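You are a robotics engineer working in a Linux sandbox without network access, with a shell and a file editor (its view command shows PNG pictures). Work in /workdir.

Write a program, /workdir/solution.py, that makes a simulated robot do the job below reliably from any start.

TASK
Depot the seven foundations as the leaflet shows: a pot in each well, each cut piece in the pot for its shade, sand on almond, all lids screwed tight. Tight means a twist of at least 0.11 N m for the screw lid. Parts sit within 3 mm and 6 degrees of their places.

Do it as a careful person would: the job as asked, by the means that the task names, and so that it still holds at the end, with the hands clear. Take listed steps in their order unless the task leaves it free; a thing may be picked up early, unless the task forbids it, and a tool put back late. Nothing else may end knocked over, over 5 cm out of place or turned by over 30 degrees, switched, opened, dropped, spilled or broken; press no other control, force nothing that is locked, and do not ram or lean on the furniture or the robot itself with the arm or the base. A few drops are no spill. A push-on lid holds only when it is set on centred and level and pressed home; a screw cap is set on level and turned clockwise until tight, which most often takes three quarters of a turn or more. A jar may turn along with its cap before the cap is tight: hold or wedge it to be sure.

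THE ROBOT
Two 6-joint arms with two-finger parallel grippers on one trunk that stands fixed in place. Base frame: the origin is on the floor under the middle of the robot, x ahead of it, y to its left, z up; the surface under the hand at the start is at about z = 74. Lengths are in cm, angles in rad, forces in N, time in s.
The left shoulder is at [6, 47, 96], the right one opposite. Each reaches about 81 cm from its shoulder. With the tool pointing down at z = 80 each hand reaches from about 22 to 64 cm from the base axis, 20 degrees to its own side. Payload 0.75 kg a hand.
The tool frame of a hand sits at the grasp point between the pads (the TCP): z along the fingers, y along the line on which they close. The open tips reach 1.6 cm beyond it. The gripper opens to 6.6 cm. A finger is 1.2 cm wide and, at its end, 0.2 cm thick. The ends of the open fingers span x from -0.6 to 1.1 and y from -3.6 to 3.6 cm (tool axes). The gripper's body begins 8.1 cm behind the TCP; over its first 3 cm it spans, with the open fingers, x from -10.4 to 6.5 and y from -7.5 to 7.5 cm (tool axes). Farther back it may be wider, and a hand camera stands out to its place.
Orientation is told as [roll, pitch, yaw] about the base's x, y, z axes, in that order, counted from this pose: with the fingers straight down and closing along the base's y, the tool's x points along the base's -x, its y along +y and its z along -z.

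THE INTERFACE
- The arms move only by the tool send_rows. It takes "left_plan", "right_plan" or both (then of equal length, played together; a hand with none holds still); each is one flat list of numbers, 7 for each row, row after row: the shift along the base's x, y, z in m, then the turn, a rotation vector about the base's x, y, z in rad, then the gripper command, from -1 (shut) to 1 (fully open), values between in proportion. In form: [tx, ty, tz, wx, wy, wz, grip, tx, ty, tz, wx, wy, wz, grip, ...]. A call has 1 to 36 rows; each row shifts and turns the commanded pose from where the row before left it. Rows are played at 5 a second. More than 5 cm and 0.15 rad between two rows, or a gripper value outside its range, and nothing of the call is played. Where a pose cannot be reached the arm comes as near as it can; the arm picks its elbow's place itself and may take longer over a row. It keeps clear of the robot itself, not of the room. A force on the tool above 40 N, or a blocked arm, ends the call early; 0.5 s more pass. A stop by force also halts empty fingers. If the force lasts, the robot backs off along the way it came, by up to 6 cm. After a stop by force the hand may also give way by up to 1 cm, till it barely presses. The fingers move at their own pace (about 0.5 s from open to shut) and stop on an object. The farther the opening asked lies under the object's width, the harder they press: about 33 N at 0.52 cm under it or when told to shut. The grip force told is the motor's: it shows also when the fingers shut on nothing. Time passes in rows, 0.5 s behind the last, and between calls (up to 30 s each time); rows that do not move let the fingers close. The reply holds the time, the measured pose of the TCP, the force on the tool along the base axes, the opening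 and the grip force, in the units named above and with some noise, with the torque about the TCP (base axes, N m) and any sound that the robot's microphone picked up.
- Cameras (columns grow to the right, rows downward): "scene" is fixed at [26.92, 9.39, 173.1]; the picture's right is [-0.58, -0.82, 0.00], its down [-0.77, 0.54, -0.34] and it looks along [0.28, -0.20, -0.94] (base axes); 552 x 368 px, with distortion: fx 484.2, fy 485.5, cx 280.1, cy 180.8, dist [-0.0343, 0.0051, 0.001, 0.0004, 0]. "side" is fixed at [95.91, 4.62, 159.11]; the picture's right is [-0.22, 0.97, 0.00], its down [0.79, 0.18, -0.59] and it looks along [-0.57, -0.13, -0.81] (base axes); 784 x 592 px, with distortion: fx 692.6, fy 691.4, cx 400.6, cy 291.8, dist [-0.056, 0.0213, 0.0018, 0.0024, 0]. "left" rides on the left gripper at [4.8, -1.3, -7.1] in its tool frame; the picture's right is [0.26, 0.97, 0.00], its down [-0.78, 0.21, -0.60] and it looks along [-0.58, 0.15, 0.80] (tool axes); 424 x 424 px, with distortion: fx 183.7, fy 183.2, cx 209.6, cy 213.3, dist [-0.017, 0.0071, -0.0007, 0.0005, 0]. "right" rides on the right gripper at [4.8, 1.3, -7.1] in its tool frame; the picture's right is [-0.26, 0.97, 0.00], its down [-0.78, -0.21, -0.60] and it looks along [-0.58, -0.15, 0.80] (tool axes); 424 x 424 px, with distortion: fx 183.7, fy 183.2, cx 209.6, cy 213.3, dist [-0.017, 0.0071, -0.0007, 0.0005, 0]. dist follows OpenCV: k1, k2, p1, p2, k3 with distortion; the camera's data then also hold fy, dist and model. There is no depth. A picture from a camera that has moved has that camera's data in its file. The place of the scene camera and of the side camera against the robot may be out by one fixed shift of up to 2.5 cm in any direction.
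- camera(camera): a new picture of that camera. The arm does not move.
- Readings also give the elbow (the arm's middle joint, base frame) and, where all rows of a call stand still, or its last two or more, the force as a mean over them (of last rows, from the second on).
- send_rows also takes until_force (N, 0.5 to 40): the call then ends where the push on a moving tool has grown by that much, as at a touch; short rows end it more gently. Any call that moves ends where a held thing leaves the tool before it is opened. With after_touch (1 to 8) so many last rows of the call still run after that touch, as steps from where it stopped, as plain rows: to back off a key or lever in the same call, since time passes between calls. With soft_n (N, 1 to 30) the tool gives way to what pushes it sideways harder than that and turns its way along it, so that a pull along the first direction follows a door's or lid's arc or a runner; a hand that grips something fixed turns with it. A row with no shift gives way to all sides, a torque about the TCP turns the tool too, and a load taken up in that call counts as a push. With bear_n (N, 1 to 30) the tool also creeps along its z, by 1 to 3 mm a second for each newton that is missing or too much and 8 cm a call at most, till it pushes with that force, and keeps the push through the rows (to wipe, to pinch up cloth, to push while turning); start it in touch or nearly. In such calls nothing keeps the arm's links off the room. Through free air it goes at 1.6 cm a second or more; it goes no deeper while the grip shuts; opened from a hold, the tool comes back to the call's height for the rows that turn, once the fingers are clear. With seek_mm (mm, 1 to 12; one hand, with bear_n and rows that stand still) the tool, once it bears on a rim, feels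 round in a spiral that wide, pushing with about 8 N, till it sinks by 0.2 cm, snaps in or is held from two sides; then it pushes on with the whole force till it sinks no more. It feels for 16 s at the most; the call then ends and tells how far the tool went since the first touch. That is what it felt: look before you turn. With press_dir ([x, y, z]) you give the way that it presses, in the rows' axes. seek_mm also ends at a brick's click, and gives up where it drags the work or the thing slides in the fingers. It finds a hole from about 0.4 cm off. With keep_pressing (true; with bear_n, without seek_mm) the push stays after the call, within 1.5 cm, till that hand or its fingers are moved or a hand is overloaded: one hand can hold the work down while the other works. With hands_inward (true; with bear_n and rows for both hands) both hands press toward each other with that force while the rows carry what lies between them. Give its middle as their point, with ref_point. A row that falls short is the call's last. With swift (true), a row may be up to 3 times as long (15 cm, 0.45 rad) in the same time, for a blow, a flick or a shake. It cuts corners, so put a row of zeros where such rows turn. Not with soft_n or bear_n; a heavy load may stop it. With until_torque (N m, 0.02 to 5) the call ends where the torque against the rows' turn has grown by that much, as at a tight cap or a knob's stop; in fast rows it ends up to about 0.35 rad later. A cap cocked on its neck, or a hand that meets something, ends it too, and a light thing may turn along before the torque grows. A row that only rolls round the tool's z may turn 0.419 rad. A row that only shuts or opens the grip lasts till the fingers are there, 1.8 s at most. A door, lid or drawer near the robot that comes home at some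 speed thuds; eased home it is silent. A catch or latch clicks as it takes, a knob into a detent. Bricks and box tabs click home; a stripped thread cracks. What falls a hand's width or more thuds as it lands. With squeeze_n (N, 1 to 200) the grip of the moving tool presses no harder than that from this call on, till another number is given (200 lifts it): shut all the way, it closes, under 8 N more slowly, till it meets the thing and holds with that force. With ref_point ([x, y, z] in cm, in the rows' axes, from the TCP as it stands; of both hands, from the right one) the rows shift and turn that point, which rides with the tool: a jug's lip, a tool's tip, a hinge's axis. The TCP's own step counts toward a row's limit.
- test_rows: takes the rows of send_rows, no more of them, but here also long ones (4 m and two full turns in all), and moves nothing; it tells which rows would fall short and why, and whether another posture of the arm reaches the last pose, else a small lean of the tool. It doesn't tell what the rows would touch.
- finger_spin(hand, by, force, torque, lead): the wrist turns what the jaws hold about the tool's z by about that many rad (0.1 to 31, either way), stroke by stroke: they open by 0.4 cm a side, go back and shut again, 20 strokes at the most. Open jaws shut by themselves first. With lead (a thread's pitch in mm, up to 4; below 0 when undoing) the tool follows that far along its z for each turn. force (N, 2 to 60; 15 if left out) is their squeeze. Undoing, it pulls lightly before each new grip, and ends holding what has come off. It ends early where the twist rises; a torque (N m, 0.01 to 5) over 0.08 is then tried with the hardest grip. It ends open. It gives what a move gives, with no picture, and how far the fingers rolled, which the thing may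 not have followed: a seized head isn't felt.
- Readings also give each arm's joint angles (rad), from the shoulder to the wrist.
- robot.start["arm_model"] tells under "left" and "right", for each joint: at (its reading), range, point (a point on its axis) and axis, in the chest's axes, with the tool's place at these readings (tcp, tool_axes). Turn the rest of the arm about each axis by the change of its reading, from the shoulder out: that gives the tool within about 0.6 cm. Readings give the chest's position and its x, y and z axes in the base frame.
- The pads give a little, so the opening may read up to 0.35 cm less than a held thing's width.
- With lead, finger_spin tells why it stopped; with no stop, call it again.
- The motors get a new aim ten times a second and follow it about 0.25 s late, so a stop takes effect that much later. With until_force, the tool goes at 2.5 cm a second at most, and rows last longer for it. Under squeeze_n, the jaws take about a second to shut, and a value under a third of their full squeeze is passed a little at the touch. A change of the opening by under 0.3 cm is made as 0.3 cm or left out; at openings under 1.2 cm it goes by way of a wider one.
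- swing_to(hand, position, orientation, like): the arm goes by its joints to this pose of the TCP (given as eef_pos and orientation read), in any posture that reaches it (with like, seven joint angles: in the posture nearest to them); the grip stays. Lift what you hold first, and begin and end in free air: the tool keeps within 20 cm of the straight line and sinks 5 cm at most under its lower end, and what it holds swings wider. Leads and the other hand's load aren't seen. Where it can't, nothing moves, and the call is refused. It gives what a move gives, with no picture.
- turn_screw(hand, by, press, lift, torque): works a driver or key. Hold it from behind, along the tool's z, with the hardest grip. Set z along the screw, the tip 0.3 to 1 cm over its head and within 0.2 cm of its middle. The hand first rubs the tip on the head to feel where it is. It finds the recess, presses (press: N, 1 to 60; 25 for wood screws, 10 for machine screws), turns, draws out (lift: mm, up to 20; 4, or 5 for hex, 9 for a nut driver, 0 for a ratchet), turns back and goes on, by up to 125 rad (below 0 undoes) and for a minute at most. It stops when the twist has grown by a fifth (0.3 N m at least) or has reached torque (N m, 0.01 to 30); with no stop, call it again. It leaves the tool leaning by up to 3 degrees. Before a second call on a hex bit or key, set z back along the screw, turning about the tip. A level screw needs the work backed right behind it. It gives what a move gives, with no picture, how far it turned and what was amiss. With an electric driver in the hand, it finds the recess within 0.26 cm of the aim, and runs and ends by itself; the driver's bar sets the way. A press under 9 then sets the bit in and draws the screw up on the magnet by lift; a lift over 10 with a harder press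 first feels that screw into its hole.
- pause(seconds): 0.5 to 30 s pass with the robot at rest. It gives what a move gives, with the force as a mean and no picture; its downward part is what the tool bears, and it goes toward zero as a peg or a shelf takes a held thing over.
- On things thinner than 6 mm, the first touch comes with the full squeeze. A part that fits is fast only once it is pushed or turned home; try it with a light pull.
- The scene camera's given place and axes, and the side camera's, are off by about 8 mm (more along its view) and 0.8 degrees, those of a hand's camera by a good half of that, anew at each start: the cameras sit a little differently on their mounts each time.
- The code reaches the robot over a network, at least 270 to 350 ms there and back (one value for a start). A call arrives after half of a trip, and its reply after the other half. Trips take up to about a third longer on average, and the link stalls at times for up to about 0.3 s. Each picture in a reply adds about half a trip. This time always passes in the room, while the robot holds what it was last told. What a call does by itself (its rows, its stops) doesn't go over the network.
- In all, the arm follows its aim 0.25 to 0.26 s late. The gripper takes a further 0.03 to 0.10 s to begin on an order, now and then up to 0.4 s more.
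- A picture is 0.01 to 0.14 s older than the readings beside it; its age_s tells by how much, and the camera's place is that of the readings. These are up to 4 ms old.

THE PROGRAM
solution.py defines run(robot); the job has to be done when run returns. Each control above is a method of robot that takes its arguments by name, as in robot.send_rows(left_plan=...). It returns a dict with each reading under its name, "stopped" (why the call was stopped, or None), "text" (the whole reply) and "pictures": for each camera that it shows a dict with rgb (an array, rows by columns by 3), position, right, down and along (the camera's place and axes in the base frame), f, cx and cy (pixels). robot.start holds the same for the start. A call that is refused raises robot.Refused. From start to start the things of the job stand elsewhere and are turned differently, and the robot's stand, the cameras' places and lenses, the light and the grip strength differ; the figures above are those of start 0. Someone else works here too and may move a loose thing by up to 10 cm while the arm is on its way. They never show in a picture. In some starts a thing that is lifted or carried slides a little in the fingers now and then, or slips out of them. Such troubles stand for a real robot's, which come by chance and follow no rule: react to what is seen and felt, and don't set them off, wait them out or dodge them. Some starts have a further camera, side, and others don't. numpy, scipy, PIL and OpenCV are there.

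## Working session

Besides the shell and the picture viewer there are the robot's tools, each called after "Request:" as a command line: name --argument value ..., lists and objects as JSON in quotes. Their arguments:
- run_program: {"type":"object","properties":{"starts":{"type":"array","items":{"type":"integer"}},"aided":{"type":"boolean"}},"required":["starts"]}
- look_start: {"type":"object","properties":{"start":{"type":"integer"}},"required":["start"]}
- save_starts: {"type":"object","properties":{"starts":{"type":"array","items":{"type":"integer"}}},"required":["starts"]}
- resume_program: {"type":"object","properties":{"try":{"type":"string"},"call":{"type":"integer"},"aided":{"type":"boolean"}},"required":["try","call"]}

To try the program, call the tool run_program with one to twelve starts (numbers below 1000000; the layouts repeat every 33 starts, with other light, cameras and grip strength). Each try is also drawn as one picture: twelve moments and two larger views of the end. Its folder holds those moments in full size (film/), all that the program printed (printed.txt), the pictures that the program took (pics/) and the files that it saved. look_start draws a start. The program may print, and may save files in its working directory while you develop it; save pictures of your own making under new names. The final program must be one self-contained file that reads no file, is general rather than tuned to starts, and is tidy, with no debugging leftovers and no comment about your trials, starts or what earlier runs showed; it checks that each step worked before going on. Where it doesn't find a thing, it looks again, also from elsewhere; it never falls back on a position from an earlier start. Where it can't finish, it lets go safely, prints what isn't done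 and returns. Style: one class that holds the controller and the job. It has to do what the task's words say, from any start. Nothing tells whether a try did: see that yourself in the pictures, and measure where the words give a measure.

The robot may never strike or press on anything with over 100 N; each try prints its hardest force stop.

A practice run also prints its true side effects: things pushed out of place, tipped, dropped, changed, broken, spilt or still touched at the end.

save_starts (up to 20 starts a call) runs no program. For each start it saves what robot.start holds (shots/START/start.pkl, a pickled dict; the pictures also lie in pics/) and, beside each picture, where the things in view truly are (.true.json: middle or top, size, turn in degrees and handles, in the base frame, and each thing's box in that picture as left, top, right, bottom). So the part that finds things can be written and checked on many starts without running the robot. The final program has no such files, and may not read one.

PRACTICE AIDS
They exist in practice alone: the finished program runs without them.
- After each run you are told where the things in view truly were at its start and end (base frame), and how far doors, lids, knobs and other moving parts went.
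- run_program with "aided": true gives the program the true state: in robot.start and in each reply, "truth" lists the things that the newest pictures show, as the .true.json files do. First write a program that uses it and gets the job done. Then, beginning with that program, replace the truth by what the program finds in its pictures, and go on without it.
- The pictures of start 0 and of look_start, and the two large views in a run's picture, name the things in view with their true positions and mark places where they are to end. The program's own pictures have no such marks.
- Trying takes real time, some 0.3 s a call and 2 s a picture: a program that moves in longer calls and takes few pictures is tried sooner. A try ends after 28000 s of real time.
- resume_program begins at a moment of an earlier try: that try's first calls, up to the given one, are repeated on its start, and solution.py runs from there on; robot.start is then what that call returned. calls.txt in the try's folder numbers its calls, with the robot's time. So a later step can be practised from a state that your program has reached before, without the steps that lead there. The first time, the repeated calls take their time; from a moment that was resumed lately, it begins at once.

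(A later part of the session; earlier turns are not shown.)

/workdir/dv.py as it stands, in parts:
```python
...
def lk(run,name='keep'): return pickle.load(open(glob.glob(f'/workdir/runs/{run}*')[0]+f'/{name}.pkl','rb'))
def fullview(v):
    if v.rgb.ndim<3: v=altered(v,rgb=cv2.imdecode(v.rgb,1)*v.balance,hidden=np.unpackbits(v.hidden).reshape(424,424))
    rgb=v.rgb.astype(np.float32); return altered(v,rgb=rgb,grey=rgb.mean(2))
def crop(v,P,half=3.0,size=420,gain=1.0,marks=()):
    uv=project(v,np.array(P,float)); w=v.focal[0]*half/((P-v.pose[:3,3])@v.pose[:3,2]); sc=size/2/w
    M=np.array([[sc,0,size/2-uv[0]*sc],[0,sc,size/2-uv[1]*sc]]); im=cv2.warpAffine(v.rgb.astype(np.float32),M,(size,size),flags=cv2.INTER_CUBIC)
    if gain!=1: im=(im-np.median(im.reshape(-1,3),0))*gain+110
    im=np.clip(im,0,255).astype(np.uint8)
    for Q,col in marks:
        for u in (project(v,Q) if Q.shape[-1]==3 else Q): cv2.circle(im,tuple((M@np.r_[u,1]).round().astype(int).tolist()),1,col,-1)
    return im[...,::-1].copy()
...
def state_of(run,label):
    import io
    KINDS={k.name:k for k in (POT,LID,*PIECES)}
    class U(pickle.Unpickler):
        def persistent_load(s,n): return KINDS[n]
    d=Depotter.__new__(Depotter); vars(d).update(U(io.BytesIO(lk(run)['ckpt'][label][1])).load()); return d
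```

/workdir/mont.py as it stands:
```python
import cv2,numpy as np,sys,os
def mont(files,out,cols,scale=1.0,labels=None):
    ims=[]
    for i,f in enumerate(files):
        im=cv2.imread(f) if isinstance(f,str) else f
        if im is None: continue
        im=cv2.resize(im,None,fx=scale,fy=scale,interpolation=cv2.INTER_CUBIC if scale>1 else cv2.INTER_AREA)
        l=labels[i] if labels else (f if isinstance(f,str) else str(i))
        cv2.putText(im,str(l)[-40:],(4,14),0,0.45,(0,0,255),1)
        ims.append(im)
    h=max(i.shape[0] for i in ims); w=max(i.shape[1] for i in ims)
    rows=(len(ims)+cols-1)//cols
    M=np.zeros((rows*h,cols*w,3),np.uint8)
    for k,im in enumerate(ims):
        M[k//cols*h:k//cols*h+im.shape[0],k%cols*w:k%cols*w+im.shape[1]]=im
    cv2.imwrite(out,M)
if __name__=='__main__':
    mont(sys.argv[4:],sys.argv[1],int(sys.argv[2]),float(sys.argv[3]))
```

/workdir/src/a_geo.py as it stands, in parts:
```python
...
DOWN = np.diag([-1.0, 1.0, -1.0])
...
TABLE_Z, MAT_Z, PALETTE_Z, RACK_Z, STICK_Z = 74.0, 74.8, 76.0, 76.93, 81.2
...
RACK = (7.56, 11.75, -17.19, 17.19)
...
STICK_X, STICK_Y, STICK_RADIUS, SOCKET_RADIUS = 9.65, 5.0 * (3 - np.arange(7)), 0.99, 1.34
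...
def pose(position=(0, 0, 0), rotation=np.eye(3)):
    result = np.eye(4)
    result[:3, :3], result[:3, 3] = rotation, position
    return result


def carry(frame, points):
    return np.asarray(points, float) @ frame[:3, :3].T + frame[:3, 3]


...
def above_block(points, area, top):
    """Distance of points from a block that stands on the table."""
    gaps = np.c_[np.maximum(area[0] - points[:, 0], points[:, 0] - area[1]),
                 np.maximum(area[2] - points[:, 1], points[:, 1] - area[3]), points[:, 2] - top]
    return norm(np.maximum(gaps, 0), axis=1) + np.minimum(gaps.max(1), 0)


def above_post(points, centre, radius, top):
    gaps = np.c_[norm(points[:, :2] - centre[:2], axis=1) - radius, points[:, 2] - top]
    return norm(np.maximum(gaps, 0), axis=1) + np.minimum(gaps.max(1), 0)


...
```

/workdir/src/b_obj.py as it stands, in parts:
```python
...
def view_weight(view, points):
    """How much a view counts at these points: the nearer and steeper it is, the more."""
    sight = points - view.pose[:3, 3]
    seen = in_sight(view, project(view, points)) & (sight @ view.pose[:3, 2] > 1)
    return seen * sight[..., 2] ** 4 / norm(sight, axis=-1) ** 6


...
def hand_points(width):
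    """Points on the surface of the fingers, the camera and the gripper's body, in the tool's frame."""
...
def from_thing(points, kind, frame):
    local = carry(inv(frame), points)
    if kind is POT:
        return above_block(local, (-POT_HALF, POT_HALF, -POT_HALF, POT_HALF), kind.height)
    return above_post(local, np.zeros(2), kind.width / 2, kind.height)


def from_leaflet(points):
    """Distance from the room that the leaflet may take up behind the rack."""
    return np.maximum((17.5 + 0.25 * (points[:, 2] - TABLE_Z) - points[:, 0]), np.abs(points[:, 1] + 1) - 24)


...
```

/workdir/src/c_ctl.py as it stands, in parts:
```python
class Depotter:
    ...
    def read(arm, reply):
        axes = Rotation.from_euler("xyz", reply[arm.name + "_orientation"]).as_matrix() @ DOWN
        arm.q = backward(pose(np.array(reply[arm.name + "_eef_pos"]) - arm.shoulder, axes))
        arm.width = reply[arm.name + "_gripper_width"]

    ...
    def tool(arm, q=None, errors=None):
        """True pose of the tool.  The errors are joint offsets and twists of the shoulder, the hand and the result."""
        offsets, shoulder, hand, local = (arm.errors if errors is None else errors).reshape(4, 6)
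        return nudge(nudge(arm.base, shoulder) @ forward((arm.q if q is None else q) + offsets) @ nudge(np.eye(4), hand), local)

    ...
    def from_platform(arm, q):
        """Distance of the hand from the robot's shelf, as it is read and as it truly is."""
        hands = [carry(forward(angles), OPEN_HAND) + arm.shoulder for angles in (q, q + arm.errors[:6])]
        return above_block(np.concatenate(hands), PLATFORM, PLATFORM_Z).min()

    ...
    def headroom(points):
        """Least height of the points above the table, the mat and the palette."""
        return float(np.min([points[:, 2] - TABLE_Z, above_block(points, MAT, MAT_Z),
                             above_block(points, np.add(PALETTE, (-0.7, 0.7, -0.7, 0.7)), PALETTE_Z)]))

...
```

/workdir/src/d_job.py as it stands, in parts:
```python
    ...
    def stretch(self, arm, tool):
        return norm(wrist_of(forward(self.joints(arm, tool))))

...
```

```bash
cd /workdir; sed -n 361,700p src/d_job.py; cat src/z_rec.py; cat e12.py e23.py
```

```text
        face = project(views[0], carry(piece.pose, PIECE_RIM[0] / 2 + piece.kind.height * Z))
        if np.median(warmth(sample(views[0].rgb, face))) < 15 or fits[0].share > fits[-1].share + 0.05:
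            raise self.Lost(well.pieces.pop())

    def slide(self, arm, well, shift):
        """Slide the pieces in a pot, with the shut fingertips resting lightly on their top."""
        piece = well.pieces[-1]
        ignore, top = [well.pot, *well.pieces], piece.pose[2, 3] + piece.kind.height
        stances = ((self.stance(arm, piece.kind, piece.pose, lean, 0, ignore, FIRM_REACH), lean) for lean in -UPRIGHT)
        yaw, lean = next((stance for stance in stances if stance[0] is not None), (None, None))
        if yaw is None:
            return
        fingers = hand_points(0) @ pointing(yaw, lean).T
        lowest = fingers[:, 2].min()
        inside = fingers[fingers[:, 2] < lowest + well.pose[2, 3] + POT_HEIGHT - top + 0.1]
        middle = (inside.min(0) + inside.max(0))[:2] / 2
        touch = pose((*(well.pot.pose[:2, 3] - middle - shift[:2] / 2), top - lowest), pointing(yaw, lean))
        arm.hold = inv(touch) @ pose((*well.pot.pose[:2, 3], top))
        self.travel(arm, shifted(touch, 2.0 * Z), width=0)
        self.look(arm)
        self.move(arm, shifted(touch, 1.1 * Z), step=0.7, hold=2)
        self.settle(arm, shifted(touch, 1.0 * Z), 0.06, 0.2, 0.03)
        self.move(arm, shifted(touch, 0.4 * Z), step=0.5, hold=2)
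        pressed = self.joints(arm, shifted(touch, -0.2 * Z))
        self.move(arm, shifted(touch, -0.2 * Z), step=0.3, hold=1, free=False)
        goal = self.held_pose(arm)[:3, 3] + shift
        print("      touch", round(np.degrees(lean)), twist_between(touch, self.tool(arm))[:3], arm.reply[arm.name + "_ft_force"], "shift", shift)  #DBG
        for _ in range(10):
            miss = goal - self.held_pose(arm)[:3, 3]
            if miss @ shift < 0.04 * norm(shift):
                break
            pressed[3:5] += 0.6 * self.reach_step(arm, miss)[0]
            self.play(arm, [pressed], free=False)
        print("      slid", _, goal - self.held_pose(arm)[:3, 3], arm.reply[arm.name + "_ft_force"], "call", self.robot.n)  #DBG
        self.move(arm, shifted(self.tool(arm), 2.0 * Z), step=1.0, hold=2)

    def centre(self, well):
        """Check that the pieces lie in the middle of their pot, and slide them there if not."""
        piece = well.pieces[-1]
        self.examine(well)
        for _ in range(4):
            shift = np.mean([(well.pot.pose - each.pose)[:3, 3] for each in well.pieces], 0) * (1, 1, 0)
            if norm(shift) < CENTRED:
                break
            before = piece.pose
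            self.slide(well.lookout[0], well, shift)
            self.examine(well)
            for lower in well.pieces[:-1]:
                lower.pose = shifted(lower.pose, (piece.pose - before)[:3, 3])

    def drop_piece(self, kind, well):
        """Lower the piece into the pot's neck as far as the fingers allow and release it there."""
        rim = well.pose[2, 3] + POT_HEIGHT
        plan = self.fetch(kind, shifted(well.pose, (POT_HEIGHT - 0.2) * Z), 0, [well.pot, *well.pieces])
        arm, piece = plan.arm, plan.thing
        self.bring(arm, shifted(plan.goal, 0.2 * Z), 1.6)
        for height in (0.7, 0.0):
            self.check_hold(arm)
            goal = pose((*well.pot.pose[:2, 3], rim), plan.goal[:3, :3])
            tool = goal @ inv(arm.hold)
            tool = shifted(tool, (rim + 0.25 + height - carry(tool, hand_points(kind.width))[:, 2].min()) * Z)
            self.move(arm, tool, step=0.7, hold=2)
        n = self.robot.n  #DBG
        rest = self.ease(arm, (tool @ arm.hold)[:3, 3], 0.05, (-0.15, 0.15), 30)
        self.note("drop", self.hand_view(arm), kind, self.held_pose(arm), goal)  #DBG
        print("   at", twist_between(goal, self.held_pose(arm)), "tries", self.robot.n - n - 1, "call", self.robot.n)  #DBG
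        self.let_go(arm, rest)
        piece.loose, well.lookout = False, (arm, self.tool(arm))
        well.pieces.append(piece)

    def place_piece(self, kind, well):
        if not any(piece.kind is kind for piece in well.pieces):
            self.drop_piece(kind, well)
        self.centre(well)
        return True

    # ------------------------------------------------------------ lids

    def find_lid(self, view, guess):
        """Fit a lid that sits on its pot."""
        fit = refine(view, LID, guess, spread((0.1, 0.1, 0.2), 0.03), 0.4)
        self.note("rest", view, LID, fit.pose, guess)  #DBG
        return fit

    def find_under(self, view, lid_pose, piece):
        """Fit the piece that shows through a lid's window."""
        window = hide(altered(view, hidden=0 * view.hidden), [carry(lid_pose, LID_WINDOW[0] * 0.9 + LID_HEIGHT * Z)], 0)
        fit = self.find_face([altered(view, hidden=1 - window.hidden)], piece.kind, piece.pose)
        print("   under", round(fit.share, 2), fit.matched, fit.twist[:2])  #DBG
        return fit

    def aim_lid(self, arm, well):
        """Measure the held lid and, by the piece under it, the pot.  Returns where to let the lid's foot go."""
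        view = self.hand_view(arm)
        self.check_hold(arm, view)
        fit = self.find_under(view, self.held_pose(arm), well.pieces[-1])
        trusted = fit.matched > 12 and norm(fit.twist[:2]) < 0.3
        return well.pot.pose[:3, 3] + trusted * fit.twist[:3] * (1, 1, 0) + (POT_HEIGHT - 0.14) * Z

    def feel_rim(self, arm, top):
        """Rest the held lid on the rim, well off its middle, to learn how low it hangs.  Returns whether that is as expected."""
        tool = shifted(top, 0.5 * self.tool(arm)[:3, 1]) @ inv(arm.hold)
        self.move(arm, shifted(tool, 0.6 * Z), step=0.7, hold=2)
        for depth in (0.3, 0.5, 0.7):
            self.move(arm, shifted(tool, -depth * Z), step=0.3, hold=2, free=False)
            height = self.held_pose(arm)[2, 3] - top[2, 3]
            if height > 0.2 - depth:
                break
        print("   feel", depth, round(height, 3), arm.reply[arm.name + "_ft_force"])  #DBG
        self.note("feel", self.hand_view(arm), LID, self.held_pose(arm), top)  #DBG
        if abs(height) < 0.45:
            arm.grasp = arm.hold = inv(self.tool(arm)) @ shifted(self.held_pose(arm), -(height + GIVE) * Z)
        self.move(arm, shifted(self.tool(arm), 0.7 * Z), step=0.7, hold=2)
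        return abs(height) < 0.45

    def hover(self, arm, well, top):
        """Centre the held lid and bring its skirt just over the neck.  Returns the joints at rest there, or None."""
        for _ in range(3):
            self.check_hold(arm)
            if not self.feel_rim(arm, top):
                break
            for height in (0.8, 0.35):
                goal = self.aim_lid(arm, well)
                self.move(arm, pose(goal + height * Z, top[:3, :3]) @ inv(arm.hold), step=0.7, hold=2)
            n = self.robot.n  #DBG
            rest = self.ease(arm, goal, 0.06, (-0.4, 0.06), 120, partial(self.aim_lid, arm, well))
            print("   hover", twist_between(top, self.held_pose(arm)), "tries", self.robot.n - n, "call", self.robot.n)  #DBG
            if rest is not None:
                return rest
            self.move(arm, shifted(top, 1.6 * Z) @ inv(arm.hold), hold=2)
        return None

    def place_lid(self, well):
        """Let a lid settle on the thread by itself.  If that shifts the piece, take the lid off again."""
        rim, piece = shifted(well.pose, POT_HEIGHT * Z), well.pieces[-1]
        plan = self.fetch(LID, shifted(rim, -LID_START * Z), 1, [well.pot, *well.pieces])
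        arm, lid = plan.arm, plan.thing
        top = pose((*well.pot.pose[:2, 3], rim[2, 3]), plan.goal[:3, :3])
        self.bring(arm, top, 1.6)
        rest = self.hover(arm, well, top)
        if rest is None:
            self.set_aside(arm)
            return False
        self.note("hover", self.hand_view(arm), LID, self.held_pose(arm), top)  #DBG
        self.let_go(arm, rest, 2.0)
        view = self.look(arm)
        fit = self.find_lid(view, shifted(top, -LID_START * Z))
        print("   rest", round(fit.score, 2), twist_between(top, fit.pose)[:5], self.offsets(well))  #DBG
        if fit.score < LID.clear:
            raise self.Lost(lid)
        lid.pose, lid.loose, well.lid = pose((*fit.pose[:2, 3], top[2, 3] - LID_START)), False, lid
        under = self.find_under(view, lid.pose, piece)
        well.set_ons += 1
        if well.set_ons > 3 or under.matched > 8 and norm((under.pose - lid.pose)[:2, 3]) < 0.21:
            return True
        print("REDO", (under.pose - lid.pose)[:2, 3])  #DBG
        if not self.take_off(well):
            return True
        self.centre(well)
        return False

    def stroke_plan(self, well):
        """The arm, lean and half angle of the longest easy turning stroke on this well's lid."""
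        options, ignore = [], [well.lid, well.pot, *well.pieces]
        for arm, lean in itertools.product(self.arms, np.radians(np.arange(0, 43, 3))):
            facing = self.bearing(arm, well.pose[:3, 3])
            for half in np.arange(0.3, 1.85, 0.15):
                ends = [well.lid.pose @ grip_pose(LID, facing + side * half, lean) for side in (1, -1)]
                if any(self.comfort(arm, end, LID.width + 1.2, ignore, FIRM_REACH) is None for end in ends):
                    break
                options.append(Record(arm=arm, thing=well.lid, lean=lean, half=half, facing=facing))
        return max(options, key=lambda option: np.log(option.half) - 3 * option.lean, default=None)

    def lid_grip(self, plan, yaw, height=0.0):
        return shifted(plan.thing.pose, height * Z) @ grip_pose(LID, plan.facing + yaw, plan.lean)

    def grip_lid(self, plan, well, yaw):
        """From just above it, close the fingers on a lid that sits on its pot."""
        arm, lid = plan.arm, well.lid
        fit = self.find_lid(self.look(arm), lid.pose)
        print("      lid", round(fit.score, 2), twist_between(lid.pose, fit.pose)[:5], self.offsets(well))  #DBG
        if fit.score < LID.clear - 0.2:
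            well.lid, well.turned = None, 0.0
            raise self.Lost(lid)
        if fit.score > LID.clear:
            lid.pose[:2, 3] = well.pose[:2, 3] + np.clip(fit.pose[:2, 3] - well.pose[:2, 3], -0.07, 0.07)
        self.move(arm, self.lid_grip(plan, yaw), hold=2)
        self.settle(arm, self.lid_grip(plan, yaw), 0.06, 0.12, 0.02)
        if not self.close(arm, LID):
            raise self.Lost(None)
        arm.hold = inv(self.tool(arm)) @ lid.pose
        arm.hold[1, 3] -= middle_of(LID, arm.hold)[1]
        arm.grasp = arm.hold

    @staticmethod
    def twist(arm):
        """The torque about the vertical, as the last joint feels it."""
        axis = forward(arm.q)[:3, 2]
        return abs(np.dot(arm.reply[arm.name + "_moment"], axis) / axis[2])

    def pull_off(self, arm, lid):
        """Twist a lid against its thread's start, which wedges the pot in its well, and pull.  Returns whether it came off."""
        for count in range(10):
            target = nudge(lid.pose, np.r_[0.12 * count * Z, (0.2 + 0.04 * count) * Z])
            self.play(arm, [self.joints(arm, target @ inv(arm.hold))], hold=1, free=False)
            rise = self.held_pose(arm)[2, 3] - lid.pose[2, 3]
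            print("      pull", count, round(rise, 2), round(self.twist(arm), 2), arm.reply[arm.name + "_ft_force"])  #DBG
            if count and self.twist(arm) < TIGHT:
                return True
            if rise > 0.45:
                break
        self.move(arm, shifted(self.tool(arm), -(rise + 0.2) * Z), step=0.5, hold=1, free=False)
        return False

    def take_off(self, well):
        """Undo a lid that has only been set on, and put it aside.  Returns whether it came off."""
        plan = self.stroke_plan(well)
        if not plan:
            return False
        arm, lid = plan.arm, well.lid
        self.take_turn(arm)
        self.travel(arm, self.lid_grip(plan, -0.3, 1.6), width=LID.width + 1.2)
        self.grip_lid(plan, well, -0.3)
        self.move(arm, shifted(self.tool(arm), -0.2 * Z), hold=1, free=False)
        if not any(self.pull_off(arm, lid) for _ in range(3)):
            self.release(arm, well)
            self.move(arm, shifted(self.tool(arm), 2.0 * Z), hold=2)
            return False
        arm.held, lid.loose, well.lid, well.turned = lid, True, None, 0.0
        self.set_aside(arm)
        return True

    def stroke(self, arm, well, angle):
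        """Press the gripped lid down and turn it clockwise by the angle, in small steps near the thread's end.

        Returns the angle turned, which is less if the lid has become tight.
        """
        lid, turned = well.lid, 0.0
        while turned < angle - 0.05 and not well.tight:
            step = min(angle - turned, np.clip(FREE_TURN - well.turned, 0.15, 0.9))
            lid.pose[2, 3] = well.pose[2, 3] + POT_HEIGHT - min(LID_START + LID_PITCH * (well.turned + step) / (2 * np.pi), LID_END)
            axis = np.r_[well.pose[:2, 3], lid.pose[2, 3] - 0.3]
            yaws = -np.linspace(turned, turned + step, int(step / 0.12) + 3)[1:]
            self.play(arm, [self.joints(arm, pose(axis, turn(yaw * Z)) @ inv(arm.hold)) for yaw in yaws],
                      hold=1, free=False, until_torque=0.3)
            turned, well.turned = turned + step, well.turned + step
            well.twists.append(self.twist(arm))
            error = self.held_pose(arm)[:3, 3] - axis - 0.3 * Z
            print(f"      {well.turned:.2f}:{well.twists[-1]:.2f}", error, np.round(arm.reply[arm.name + "_ft_force"]), arm.width)  #DBG
            if arm.reply["stopped"] or norm(error) > 0.5 or arm.width < LID.width - 0.4:
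                well.tight = "torque" in (arm.reply["stopped"] or "") and well.turned > FREE_TURN
                break
            well.tight = well.twists[-1] > 2 * TIGHT or min(well.twists[-3:]) > 1.5 * TIGHT
        return turned

    def release(self, arm, well):
        """Let the pot stand free in its well before the fingers open, so that it does not jump."""
        goal = np.r_[well.pose[:2, 3], min(self.held_pose(arm)[2, 3], well.lid.pose[2, 3])]
        n = self.robot.n  #DBG
        rest = self.ease(arm, goal, 0.06, (-0.1, 0.1), 20)
        print("      release", self.robot.n - n, self.held_pose(arm)[:3, 3] - goal)  #DBG
        self.play(arm, [arm.q if rest is None else rest], width=LID.width + 1.2, hold=1, free=False, lead=False)

    def tighten(self, well):
        """Turn the lid, stroke by stroke, until the twist is well over that asked for."""
        plan = self.stroke_plan(well)
        if not plan:
            return False
        arm = plan.arm
        print("   strokes", arm.name, round(np.degrees(plan.lean)), round(plan.half, 2), "call", self.robot.n)  #DBG
        self.take_turn(arm)
        self.travel(arm, self.lid_grip(plan, plan.half, 1.6), width=LID.width + 1.2)
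        while True:
            self.grip_lid(plan, well, plan.half)
            yaw = plan.half - self.stroke(arm, well, 2 * plan.half)
            self.release(arm, well)
            if well.tight or well.turned > 2 * FREE_TURN:
                break
            yaws = np.linspace(yaw, plan.half, int((plan.half - yaw) / 0.14) + 2)
            self.play(arm, [self.joints(arm, self.lid_grip(plan, yaw, 0.3)) for yaw in yaws], hold=2)
        self.move(arm, shifted(self.tool(arm), 2.0 * Z), hold=2)
        self.travel(arm, self.lid_grip(plan, 0, 2.2))
        fit = self.find_lid(self.look(arm), well.lid.pose)
        gap = fit.pose[2, 3] - (well.pose[2, 3] + POT_HEIGHT - LID_END)
        print("   screwed", round(fit.score, 2), round(gap, 2), well.tight, self.offsets(well), "call", self.robot.n)  #DBG
        if gap > 0.2 and not well.tight:
            self.take_off(well)
        well.tight = well.tight and gap < 0.2
        return well.tight

    def close_pot(self, well):
        return bool(well.lid or self.place_lid(well)) and self.tighten(well)

    # ------------------------------------------------------------ the job

    def attempt(self, step, *arguments):
        """Do one step of the job, several times over if need be.  Returns whether it worked."""
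        for _ in range(7):
            try:
                trouble, self.trouble = self.trouble, None
                if trouble:
                    self.recover(*trouble.args)
                if step(*arguments):
                    return True
            except self.Lost as lost:
                self.trouble = lost
        return False

    def clear_hands(self):
        for arm in sorted(self.arms, key=lambda arm: arm is not self.active):
            self.park(arm)
        return True

    def undone(self, well):
        """What remains to be done at a well."""
        steps = [("pot", well.pot), *((kind.name, k < len(well.pieces)) for k, kind in enumerate(well.due)),
                 ("lid", well.lid), ("tightening", well.tight)]
        return [name for name, done in steps if not done]

    def work(self):
        if self.attempt(self.prepare):
            self.checkpoint("ready")  #DBG
            for well in reversed(self.wells):
                self.attempt(self.place_pot, well)
            self.checkpoint("pots")  #DBG
            filled = [well for well in self.wells
                      if well.pot and all(self.attempt(self.place_piece, kind, well) for kind in well.due)]
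            self.checkpoint("pieces")  #DBG
            for well in filled:
                self.attempt(self.close_pot, well)
                self.checkpoint(f"lid{well.pose[1, 3]:.0f}")  #DBG
            self.attempt(self.clear_hands)
        remains = [f"{well.shade} well: {', '.join(self.undone(well))}" for well in self.wells if self.undone(well)]
        print("Not done - " + "; ".join(remains) if remains else "All seven pieces are in their pots and all lids are tight.")


import pickle, traceback, base64, zlib, copy
KINDS = {k.name: k for k in (POT, LID, *PIECES)}
class Rec:
    def __init__(s, robot):
        s.r = robot; s.start = robot.start; s.Refused = robot.Refused; s.log = []; s.n = 0; s.truth = robot.start.get('truth')
    def stat(s, *a): KEEP.setdefault('stat', []).append((s.n, *a))
    def __getattr__(s, name):
        def call(**kw):
            out = getattr(s.r, name)(**kw); s.n += 1
            s.truth = out.get('truth') or s.truth
            if 'ound' in out.get('text', '') and name != 'camera': print('      SOUND', s.n, [l for l in out['text'].split('\n') if 'ound' in l])
            s.log.append((name, kw, {k: v for k, v in out.items() if k not in ('pictures', 'text')})); return out
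        return call
KEEP = {'notes': [], 'ckpt': {}}
def _note(self, label, view, kind=None, frame=None, extra=None):
    small = altered(view, rgb=cv2.imencode('.png', np.clip(view.rgb / self.active.balance if label != 'survey' else view.rgb, 0, 255).round().astype(np.uint8))[1], grey=None, hidden=np.packbits(view.hidden), balance=self.active.balance if label != 'survey' else 1.0,
                    truth=self.robot.truth, tool=self.tool(self.active), arm=self.active.name, extra=extra, width=self.active.width)
    KEEP['notes'].append((label, small, kind and kind.name, frame, self.robot.n))
class _P(pickle.Pickler):
    def persistent_id(s, o): return next((n for n, k in KINDS.items() if o is k), None)
class _U(pickle.Unpickler):
    def persistent_load(s, n): return KINDS[n]
def _checkpoint(self, label):
    import io; f = io.BytesIO(); _P(f).dump({k: v for k, v in vars(self).items() if k != 'robot'})
    KEEP['ckpt'][label] = (self.robot.n, f.getvalue()); print('== checkpoint', label, self.robot.n)
def _offsets(self, well):
    tr = self.robot.truth
    if not tr: return ''
    c = well.pose[:2, 3] - self.left.base[:2, 3] + self.left.shoulder[:2]; out = []
    pot = [t for t in tr if 'pot' in t['name'] and norm(np.array(t['centre'][:2]) - c) < 3]
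    for p in well.pieces:
        pc = [t for t in tr if p.kind.name in t['name']]
        out.append('%d,%d' % tuple(np.round(10 * (np.array(pc[0]['centre'][:2]) - pot[0]['centre'][:2]))) + ('t%d' % pc[0]['tilt'] if pc[0]['tilt'] else '') if pc and pot else '-')
    return 'TRUE ' + '/'.join(out)
Depotter.offsets = _offsets
Depotter.note = _note; Depotter.checkpoint = _checkpoint
def restore(robot):
    import io; d = Depotter.__new__(Depotter); n, state = pickle.loads(zlib.decompress(base64.b64decode(STATE)))
    vars(d).update(_U(io.BytesIO(state)).load()); d.robot = robot; robot.n = n
    for w in d.wells: vars(w).setdefault("twists", [0.0]); vars(w).setdefault("set_ons", 0)
    return d
np.set_printoptions(precision=2, suppress=True, linewidth=200)
def run(robot):
    rec = Rec(robot); KEEP['truth'] = rec.truth
    import io, contextlib; out = io.StringIO()
    try:
        with contextlib.redirect_stdout(out):
            try: main(rec, KEEP)
            except Exception: traceback.print_exc(file=out)
    finally:
        open('out.txt', 'w').write(out.getvalue()); print('\n'.join(out.getvalue().split('\n')[-TAIL:]))
        pickle.dump(rec.log, open('log.pkl', 'wb')); pickle.dump(KEEP, open('keep.pkl', 'wb'))


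TAIL = 2
def main(robot, keep):
    Depotter(robot).work()


TAIL = 3
def main(robot, keep):
    d = restore(robot)
    for a in d.arms: d.read(a, robot.start)
    for well in d.wells[1:]:
        if d.attempt(d.place_lid, well) and d.take_off(well):
            print('TAKEN OFF', d.offsets(well), robot.n)
            arm = d.active; d.travel(arm, pose(well.pose[:3, 3] + 7 * Z, pointing(d.bearing(arm, well.pose[:3, 3]), 0.2)), width=3); d.centre(arm, well)
            d.attempt(d.place_lid, well)
```

```bash
cd /workdir; ls runs | tail -20; cat start0/pics/*.true.json 2>/dev/null | head -c 600; ls shots | head -50
```

```text
029_start104
029_start108
029_start110
029_start113
030_start104
031_start104
032_start115
032_start118
032_start121
032_start127
032_start131
032_start141
033_start141
034_start141
035_start149
035_start152
035_start154
035_start155
035_start156
035_start164
0
1
10
11
12
13
14
15
16
17
18
19
2
20
21
22
23
24
25
26
27
28
29
3
30
31
32
4
5
6
7
8
9
```

View /workdir/start0/pics/000_side.png

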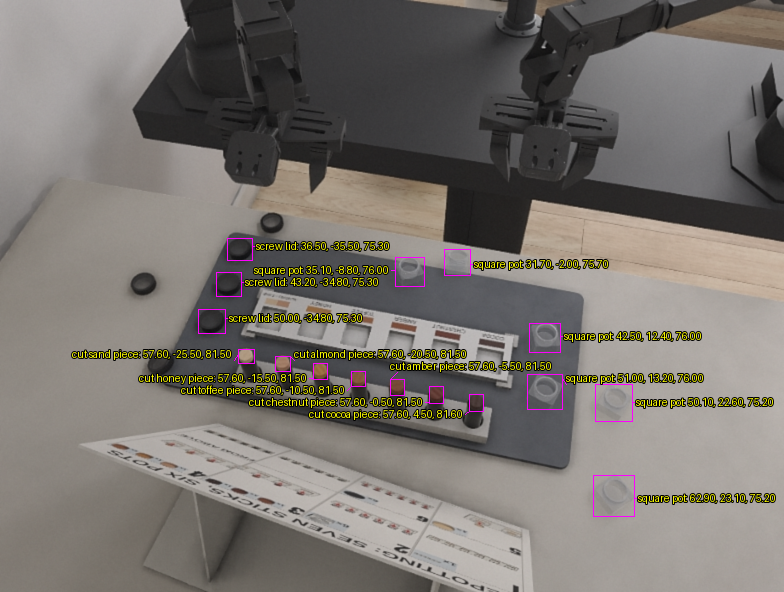

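```bash
cd /workdir; cat dv.py; cat ed.py; cat t74.py; grep -n "NO GRIP" -B3 -A6 runs/035_start149/out.txt | cut -c1-170
```

```text
import pickle,time,sys,glob
exec(open('/workdir/src/a_geo.py').read())
for _f in sorted(glob.glob('/workdir/src/[bcd]_*.py')): _src=globals().get('_src','')+open(_f).read()
exec(_src)
from mont import mont
from tr import truth
np.set_printoptions(precision=2,suppress=True,linewidth=220)
def lk(run,name='keep'): return pickle.load(open(glob.glob(f'/workdir/runs/{run}*')[0]+f'/{name}.pkl','rb'))
def fullview(v):
    if v.rgb.ndim<3: v=altered(v,rgb=cv2.imdecode(v.rgb,1)*v.balance,hidden=np.unpackbits(v.hidden).reshape(424,424))
    rgb=v.rgb.astype(np.float32); return altered(v,rgb=rgb,grey=rgb.mean(2))
def crop(v,P,half=3.0,size=420,gain=1.0,marks=()):
    uv=project(v,np.array(P,float)); w=v.focal[0]*half/((P-v.pose[:3,3])@v.pose[:3,2]); sc=size/2/w
    M=np.array([[sc,0,size/2-uv[0]*sc],[0,sc,size/2-uv[1]*sc]]); im=cv2.warpAffine(v.rgb.astype(np.float32),M,(size,size),flags=cv2.INTER_CUBIC)
    if gain!=1: im=(im-np.median(im.reshape(-1,3),0))*gain+110
    im=np.clip(im,0,255).astype(np.uint8)
    for Q,col in marks:
        for u in (project(v,Q) if Q.shape[-1]==3 else Q): cv2.circle(im,tuple((M@np.r_[u,1]).round().astype(int).tolist()),1,col,-1)
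    return im[...,::-1].copy()
def overlay(v,E,T=np.eye(4),sc=3,box=None,reach=2):
    im=cv2.resize(np.clip(v.rgb,0,255).astype(np.uint8),None,fx=sc,fy=sc,interpolation=cv2.INTER_CUBIC)
    pts,pix,nr,seen=edge_pixels(v,T,E); off,ok=find_steps(v.grey,pix,nr,reach,3)
    for u,n,o,k in zip(pix,nr,off,ok):
        a=tuple(((u+.5)*sc-.5).round().astype(int).tolist())
        cv2.circle(im,a,1,(0,255,0) if k else (255,0,0),-1)
        if k: cv2.line(im,a,tuple(((u+n*o*6+.5)*sc-.5).round().astype(int).tolist()),(255,0,255),1)
    if box: im=im[box[1]*sc:box[3]*sc,box[0]*sc:box[2]*sc]
    return im[...,::-1].copy()
NAMES=['cocoa','chestnut','amber','toffee','honey','almond','sand']
def survey(s,run='012'):
    K=pickle.load(open(f'/workdir/runs/{run}_start{s}/keep.pkl','rb')); T=K['truth']
    org=np.mean([np.array(t['centre'])-(9.6,STICK_Y[NAMES.index(t['name'].split()[1])],0) for t in T if 'cut' in t['name']],0)*(1,1,0)
    for t in T: t['p']=np.array(t.get('centre',t.get('top')))-org
    K['org']=org; K['views']=[fullview(v) for v in K['left']+K['right']]
    return K
def state_of(run,label):
    import io
    KINDS={k.name:k for k in (POT,LID,*PIECES)}
    class U(pickle.Unpickler):
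        def persistent_load(s,n): return KINDS[n]
    d=Depotter.__new__(Depotter); vars(d).update(U(io.BytesIO(lk(run)['ckpt'][label][1])).load()); return d
A,B,C,D=('src/a_geo.py','src/b_obj.py','src/c_ctl.py','src/d_job.py')
def sub(f,a,b):
    s=open(f).read(); assert s.count(a)==1,(f,s.count(a),a); open(f,'w').write(s.replace(a,b))
def between(f,a,b,new):
    s=open(f).read(); i=s.index(a); j=s.index(b,i+1) if b else len(s); open(f,'w').write(s[:i]+new+s[j:])
from dv import *
ims=[]
for a in sys.argv[1:]:
    run,l,n=a.split(':'); K=lk(run)
    c=min((x for x in K['notes'] if x[0]==l),key=lambda x:abs(x[4]-int(n))); v=fullview(c[1]); T=c[3]; k={x.name:x for x in (POT,LID,*PIECES)}[c[2]]
    E=k.edges(carry(inv(T),v.pose[:3,3]))
    im=crop(v,T[:3,3]+0.5*Z,3.4,300,gain=float(os.environ.get('G',1)) if (os:=__import__('os')) else 1,marks=[(carry(T,E[::3,:3]),(0,255,0))]); cv2.putText(im,f'{run[-3:]} {l} {c[4]}',(4,14),0,.5,(0,255,255),1); ims.append(im)
cv2.imwrite('v/a.png',np.vstack([np.hstack((ims+[0*ims[0]]*3)[i:i+4]) for i in range(0,len(ims),4)]))
345-== checkpoint lid-3 1073
346-pick lid right -28 [ -3.2 -23.5  74.9] call 1073
347-   sight 1.13 [ 0.11 -0.02 -0.1 ] 53
348:   NO GRIP False 5.12 [-0.42 -0.16 -0.71]
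349-pick lid right -28 [ -3.1 -23.5  74.8] call 1078
350-   sight 1.22 [-0.15  0.04  0.01] 36
351-   grip 3.6 22.1 [-0.04  0.03  0.02] 52.3
352-   hold 1.55 [-0.02 -0.02 -0.  ]
353-   feel 0.3 -0.044 [-2.9, -0.2, 7.2]
354-   hold 1.47 [ 0.   -0.01 -0.  ]
```

```bash
cd /workdir; cat > t108.py <<'E'
from dv import *
K=lk('035_start149'); vs=[fullview(n[1]) for n in K['notes'] if n[0] in('survey',)]
ims=[]
for P in ([-4.6,-18.6,75.6],[2.6,-18.6,75.6],[-4.6,18.6,75.6],[2.6,18.6,75.6]):
    P=np.array(P); best=sorted(vs,key=lambda v:-view_weight(v,P[None])[0])[:3]
    for v in best:
        s=np.sign(P[:2]-[-1,0]); box=np.array([[P[0]+s[0]*a,P[1]+s[1]*b,z] for a,b in ((0.7,0.7),(0.7,-2),(-2,0.7),(0,0)) for z in (74.8,76)])
        ims.append(crop(v,P,3.5,300,1.3,[(box,(0,255,0))]))
cv2.imwrite('v/a.png',np.vstack([np.hstack(ims[i::3]) for i in range(3)]))
E
python t108.py
```

```text
(no output)
```

View /workdir/v/a.png

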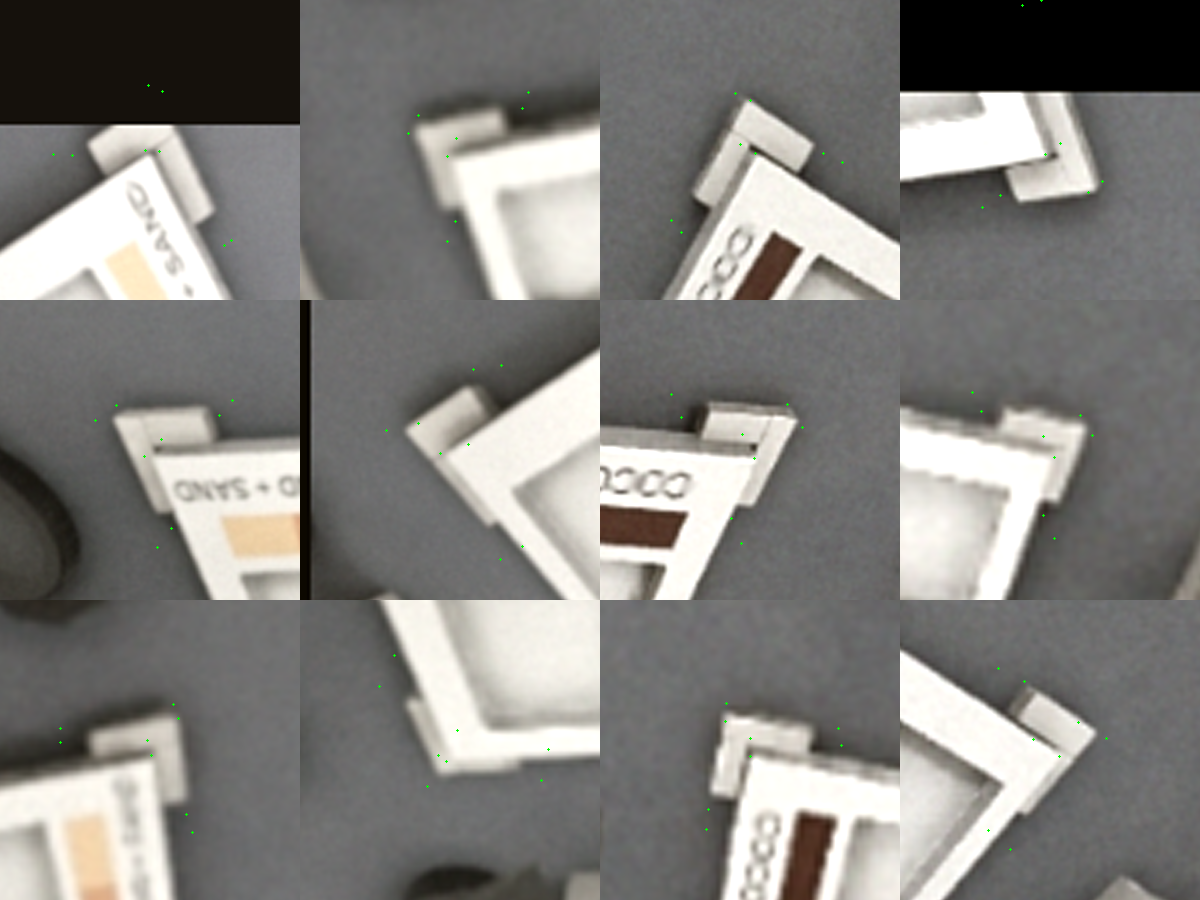

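```bash
cd /workdir; cat t90.py; cat > t109.py <<'E'
from dv import *
K=lk('035_start149'); L=lk('035_start149','log'); d=state_of('035_start149','lid-3')
arm=d.right
n=[x for x in K['notes'] if x[0]=='sight' and 1073<=x[4]<=1082]
for x in n: print(x[4],x[3][:3,3],x[1].tool[:3,3],np.degrees(Rotation.from_matrix(x[1].tool[:3,:3]@DOWN).as_euler('xyz')))
for i in range(1073,1084):
    name,kw,o=L[i]
    if name=='send_rows':
        p=np.array(kw['right_plan']).reshape(-1,7); print(i+1,len(p),100*p[:,:3].sum(0),np.array(o['right_eef_pos']),o['right_ft_force'],o['right_moment'],o['right_gripper_width'],o['stopped'], o['right_joint angles'])
o=L[1075][2]
for i in range(1074,1078):
    if L[i][0]=='send_rows':
        d.read(arm,L[i][2]); P=carry(d.tool(arm),hand_points(arm.width)); print(i+1,d.tool(arm)[:3,3],d.stretch(arm,d.tool(arm)),'head',d.headroom(P),'plat',d.from_platform(arm,arm.q),'leaf',from_leaflet(P).min(),'rack',above_block(P,RACK,RACK_Z).min(),'stick',min(above_post(P,np.array([STICK_X,y]),STICK_RADIUS,STICK_Z).min() for y in STICK_Y))
        print([(t.kind.name,t.pose[:2,3].round(1),round(from_thing(P,t.kind,t.pose).min(),2)) for t in d.things if from_thing(P,t.kind,t.pose).min()<2.5])
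E
python t109.py
```

```text
from t54 import *
run,a,b=sys.argv[1],int(sys.argv[2]),int(sys.argv[3]); pat=sys.argv[4].split(',')
K=lk(run); L=lk(run,'log'); org=org_of(K)
import os
off=int(os.environ.get('OFF',0))
for j,(nm,kw,r) in enumerate(L):
    n=j+1+off
    if not a<=n<=b: continue
    if nm=='camera':
        print(n,'CAM',[(t['name'][:8],tuple((np.array(t['centre'])-org).round(1).tolist()),t['tilt']) for t in r['truth'] if any(p in t['name'] for p in pat) and abs(t['centre'][1]-org[1]-float(sys.argv[5]))<2.5 and abs(t['centre'][0]-org[0])<10])
    else:
        s='left' if 'left_plan' in kw else 'right'; P=np.array(kw[s+'_plan']).reshape(-1,7)
        print(n,len(P),(P[:,:6].sum(0)*[100,100,100,1,1,1]).round(2),round((P[-1,6]+1)*3.3,2),'|',r[s+'_eef_pos'],r[s+'_ft_force'],r[s+'_moment'],r[s+'_gripper_width'],r[s+'_grip_force'])
1075 [ -3.05 -23.52  74.79] [ -2.51 -23.1   78.99] [-0.31 27.8  29.66]
1080 [ -3.2  -23.48  74.8 ] [ -2.48 -23.51  79.04] [-0.22 28.26 -0.29]
1074 17 [ -2.87 -20.61  -3.89] [ 45.4  -28.89  78.95] [0.4, -0.5, 2.5] [-0.07, 0.15, -0.04] 6.6 None [0.456, 0.859, 0.0, 1.218, -0.054, 1.56, 0.0]
1076 8 [ 0.42  0.18 -2.1 ] [ 46.03 -28.73  77.41] [-7.3, -3.8, 9.7] [0.54, -0.93, -0.02] 5.12 None [0.452, 0.897, 0.0, 1.196, -0.051, 1.527, -0.007]
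1077 2 [0.29 0.16 0.98] [ 46.04 -28.72  77.42] [-0.7, -0.3, 2.7] [0.45, -0.64, 0.01] 5.8 None [0.452, 0.897, 0.0, 1.196, -0.051, 1.527, -0.007]
1078 6 [0.23 0.12 4.79] [ 46.03 -28.66  81.18] [2.7, 1.0, -3.8] [0.07, -0.18, 0.0] 5.8 None [0.452, 0.833, 0.0, 1.185, -0.049, 1.607, -0.007]
1079 10 [-0.92 -0.88 -3.83] [ 45.51 -29.3   78.85] [0.1, 0.6, 2.2] [-0.1, 0.13, 0.06] 6.6 None [0.356, 0.843, 0.0, 1.257, 0.141, 1.52, 0.361]
1081 8 [ 0.33  0.16 -2.21] [ 45.53 -29.28  76.48] [-6.0, -2.5, 2.1] [-0.05, 0.04, 0.04] 5.12 None [0.356, 0.892, 0.0, 1.25, 0.141, 1.48, 0.347]
1082 3 [0.26 0.05 0.72] [ 45.65 -29.28  76.55] [-5.3, -0.2, 0.0] [0.06, -0.13, 0.03] 5.12 None [0.356, 0.892, 0.0, 1.246, 0.141, 1.482, 0.353]
1083 2 [-0.12 -0.02 -0.12] [ 45.67 -29.3   76.56] [2.8, 1.6, 0.1] [0.05, 0.12, -0.04] 3.6 None [0.356, 0.892, 0.0, 1.246, 0.141, 1.482, 0.353]
1084 4 [ 0.02 -0.01  2.59] [ 45.65 -29.25  78.5 ] [9.1, 3.3, -4.8] [0.07, -0.13, -0.05] 3.6 None [0.356, 0.85, 0.0, 1.253, 0.141, 1.51, 0.361]
1076 [ -1.89 -22.97  77.65] 53.150930710049686 head 1.171395884793345 plat 22.87005641173847 leaf 6.303988805918314 rack 3.142140401848991 stick 0.5516658931868808
[('sand piece', array([  0. , -15.9]), np.float64(2.4)), ('pot', array([  0. , -15.8]), np.float64(1.33)), ('lid', array([ -3.2, -23.5]), np.float64(0.65)), ('lid', array([  2. , -24.2]), np.float64(1.15))]
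1077 [ -1.88 -22.96  77.66] 53.14626304792876 head 0.9519434883342451 plat 22.87253742455636 leaf 6.306494747122118 rack 3.1651939465482855 stick 0.5416954147824111
[('sand piece', array([  0. , -15.9]), np.float64(2.35)), ('pot', array([  0. , -15.8]), np.float64(1.23)), ('lid', array([ -3.2, -23.5]), np.float64(0.97)), ('lid', array([  2. , -24.2]), np.float64(1.14))]
1078 [ -1.88 -22.94  81.42] 53.32552448318688 head 4.077113034733197 plat 23.997544969289972 leaf 7.184339367154921 rack 6.860093323144838 stick 2.6453304328735094
[]
```

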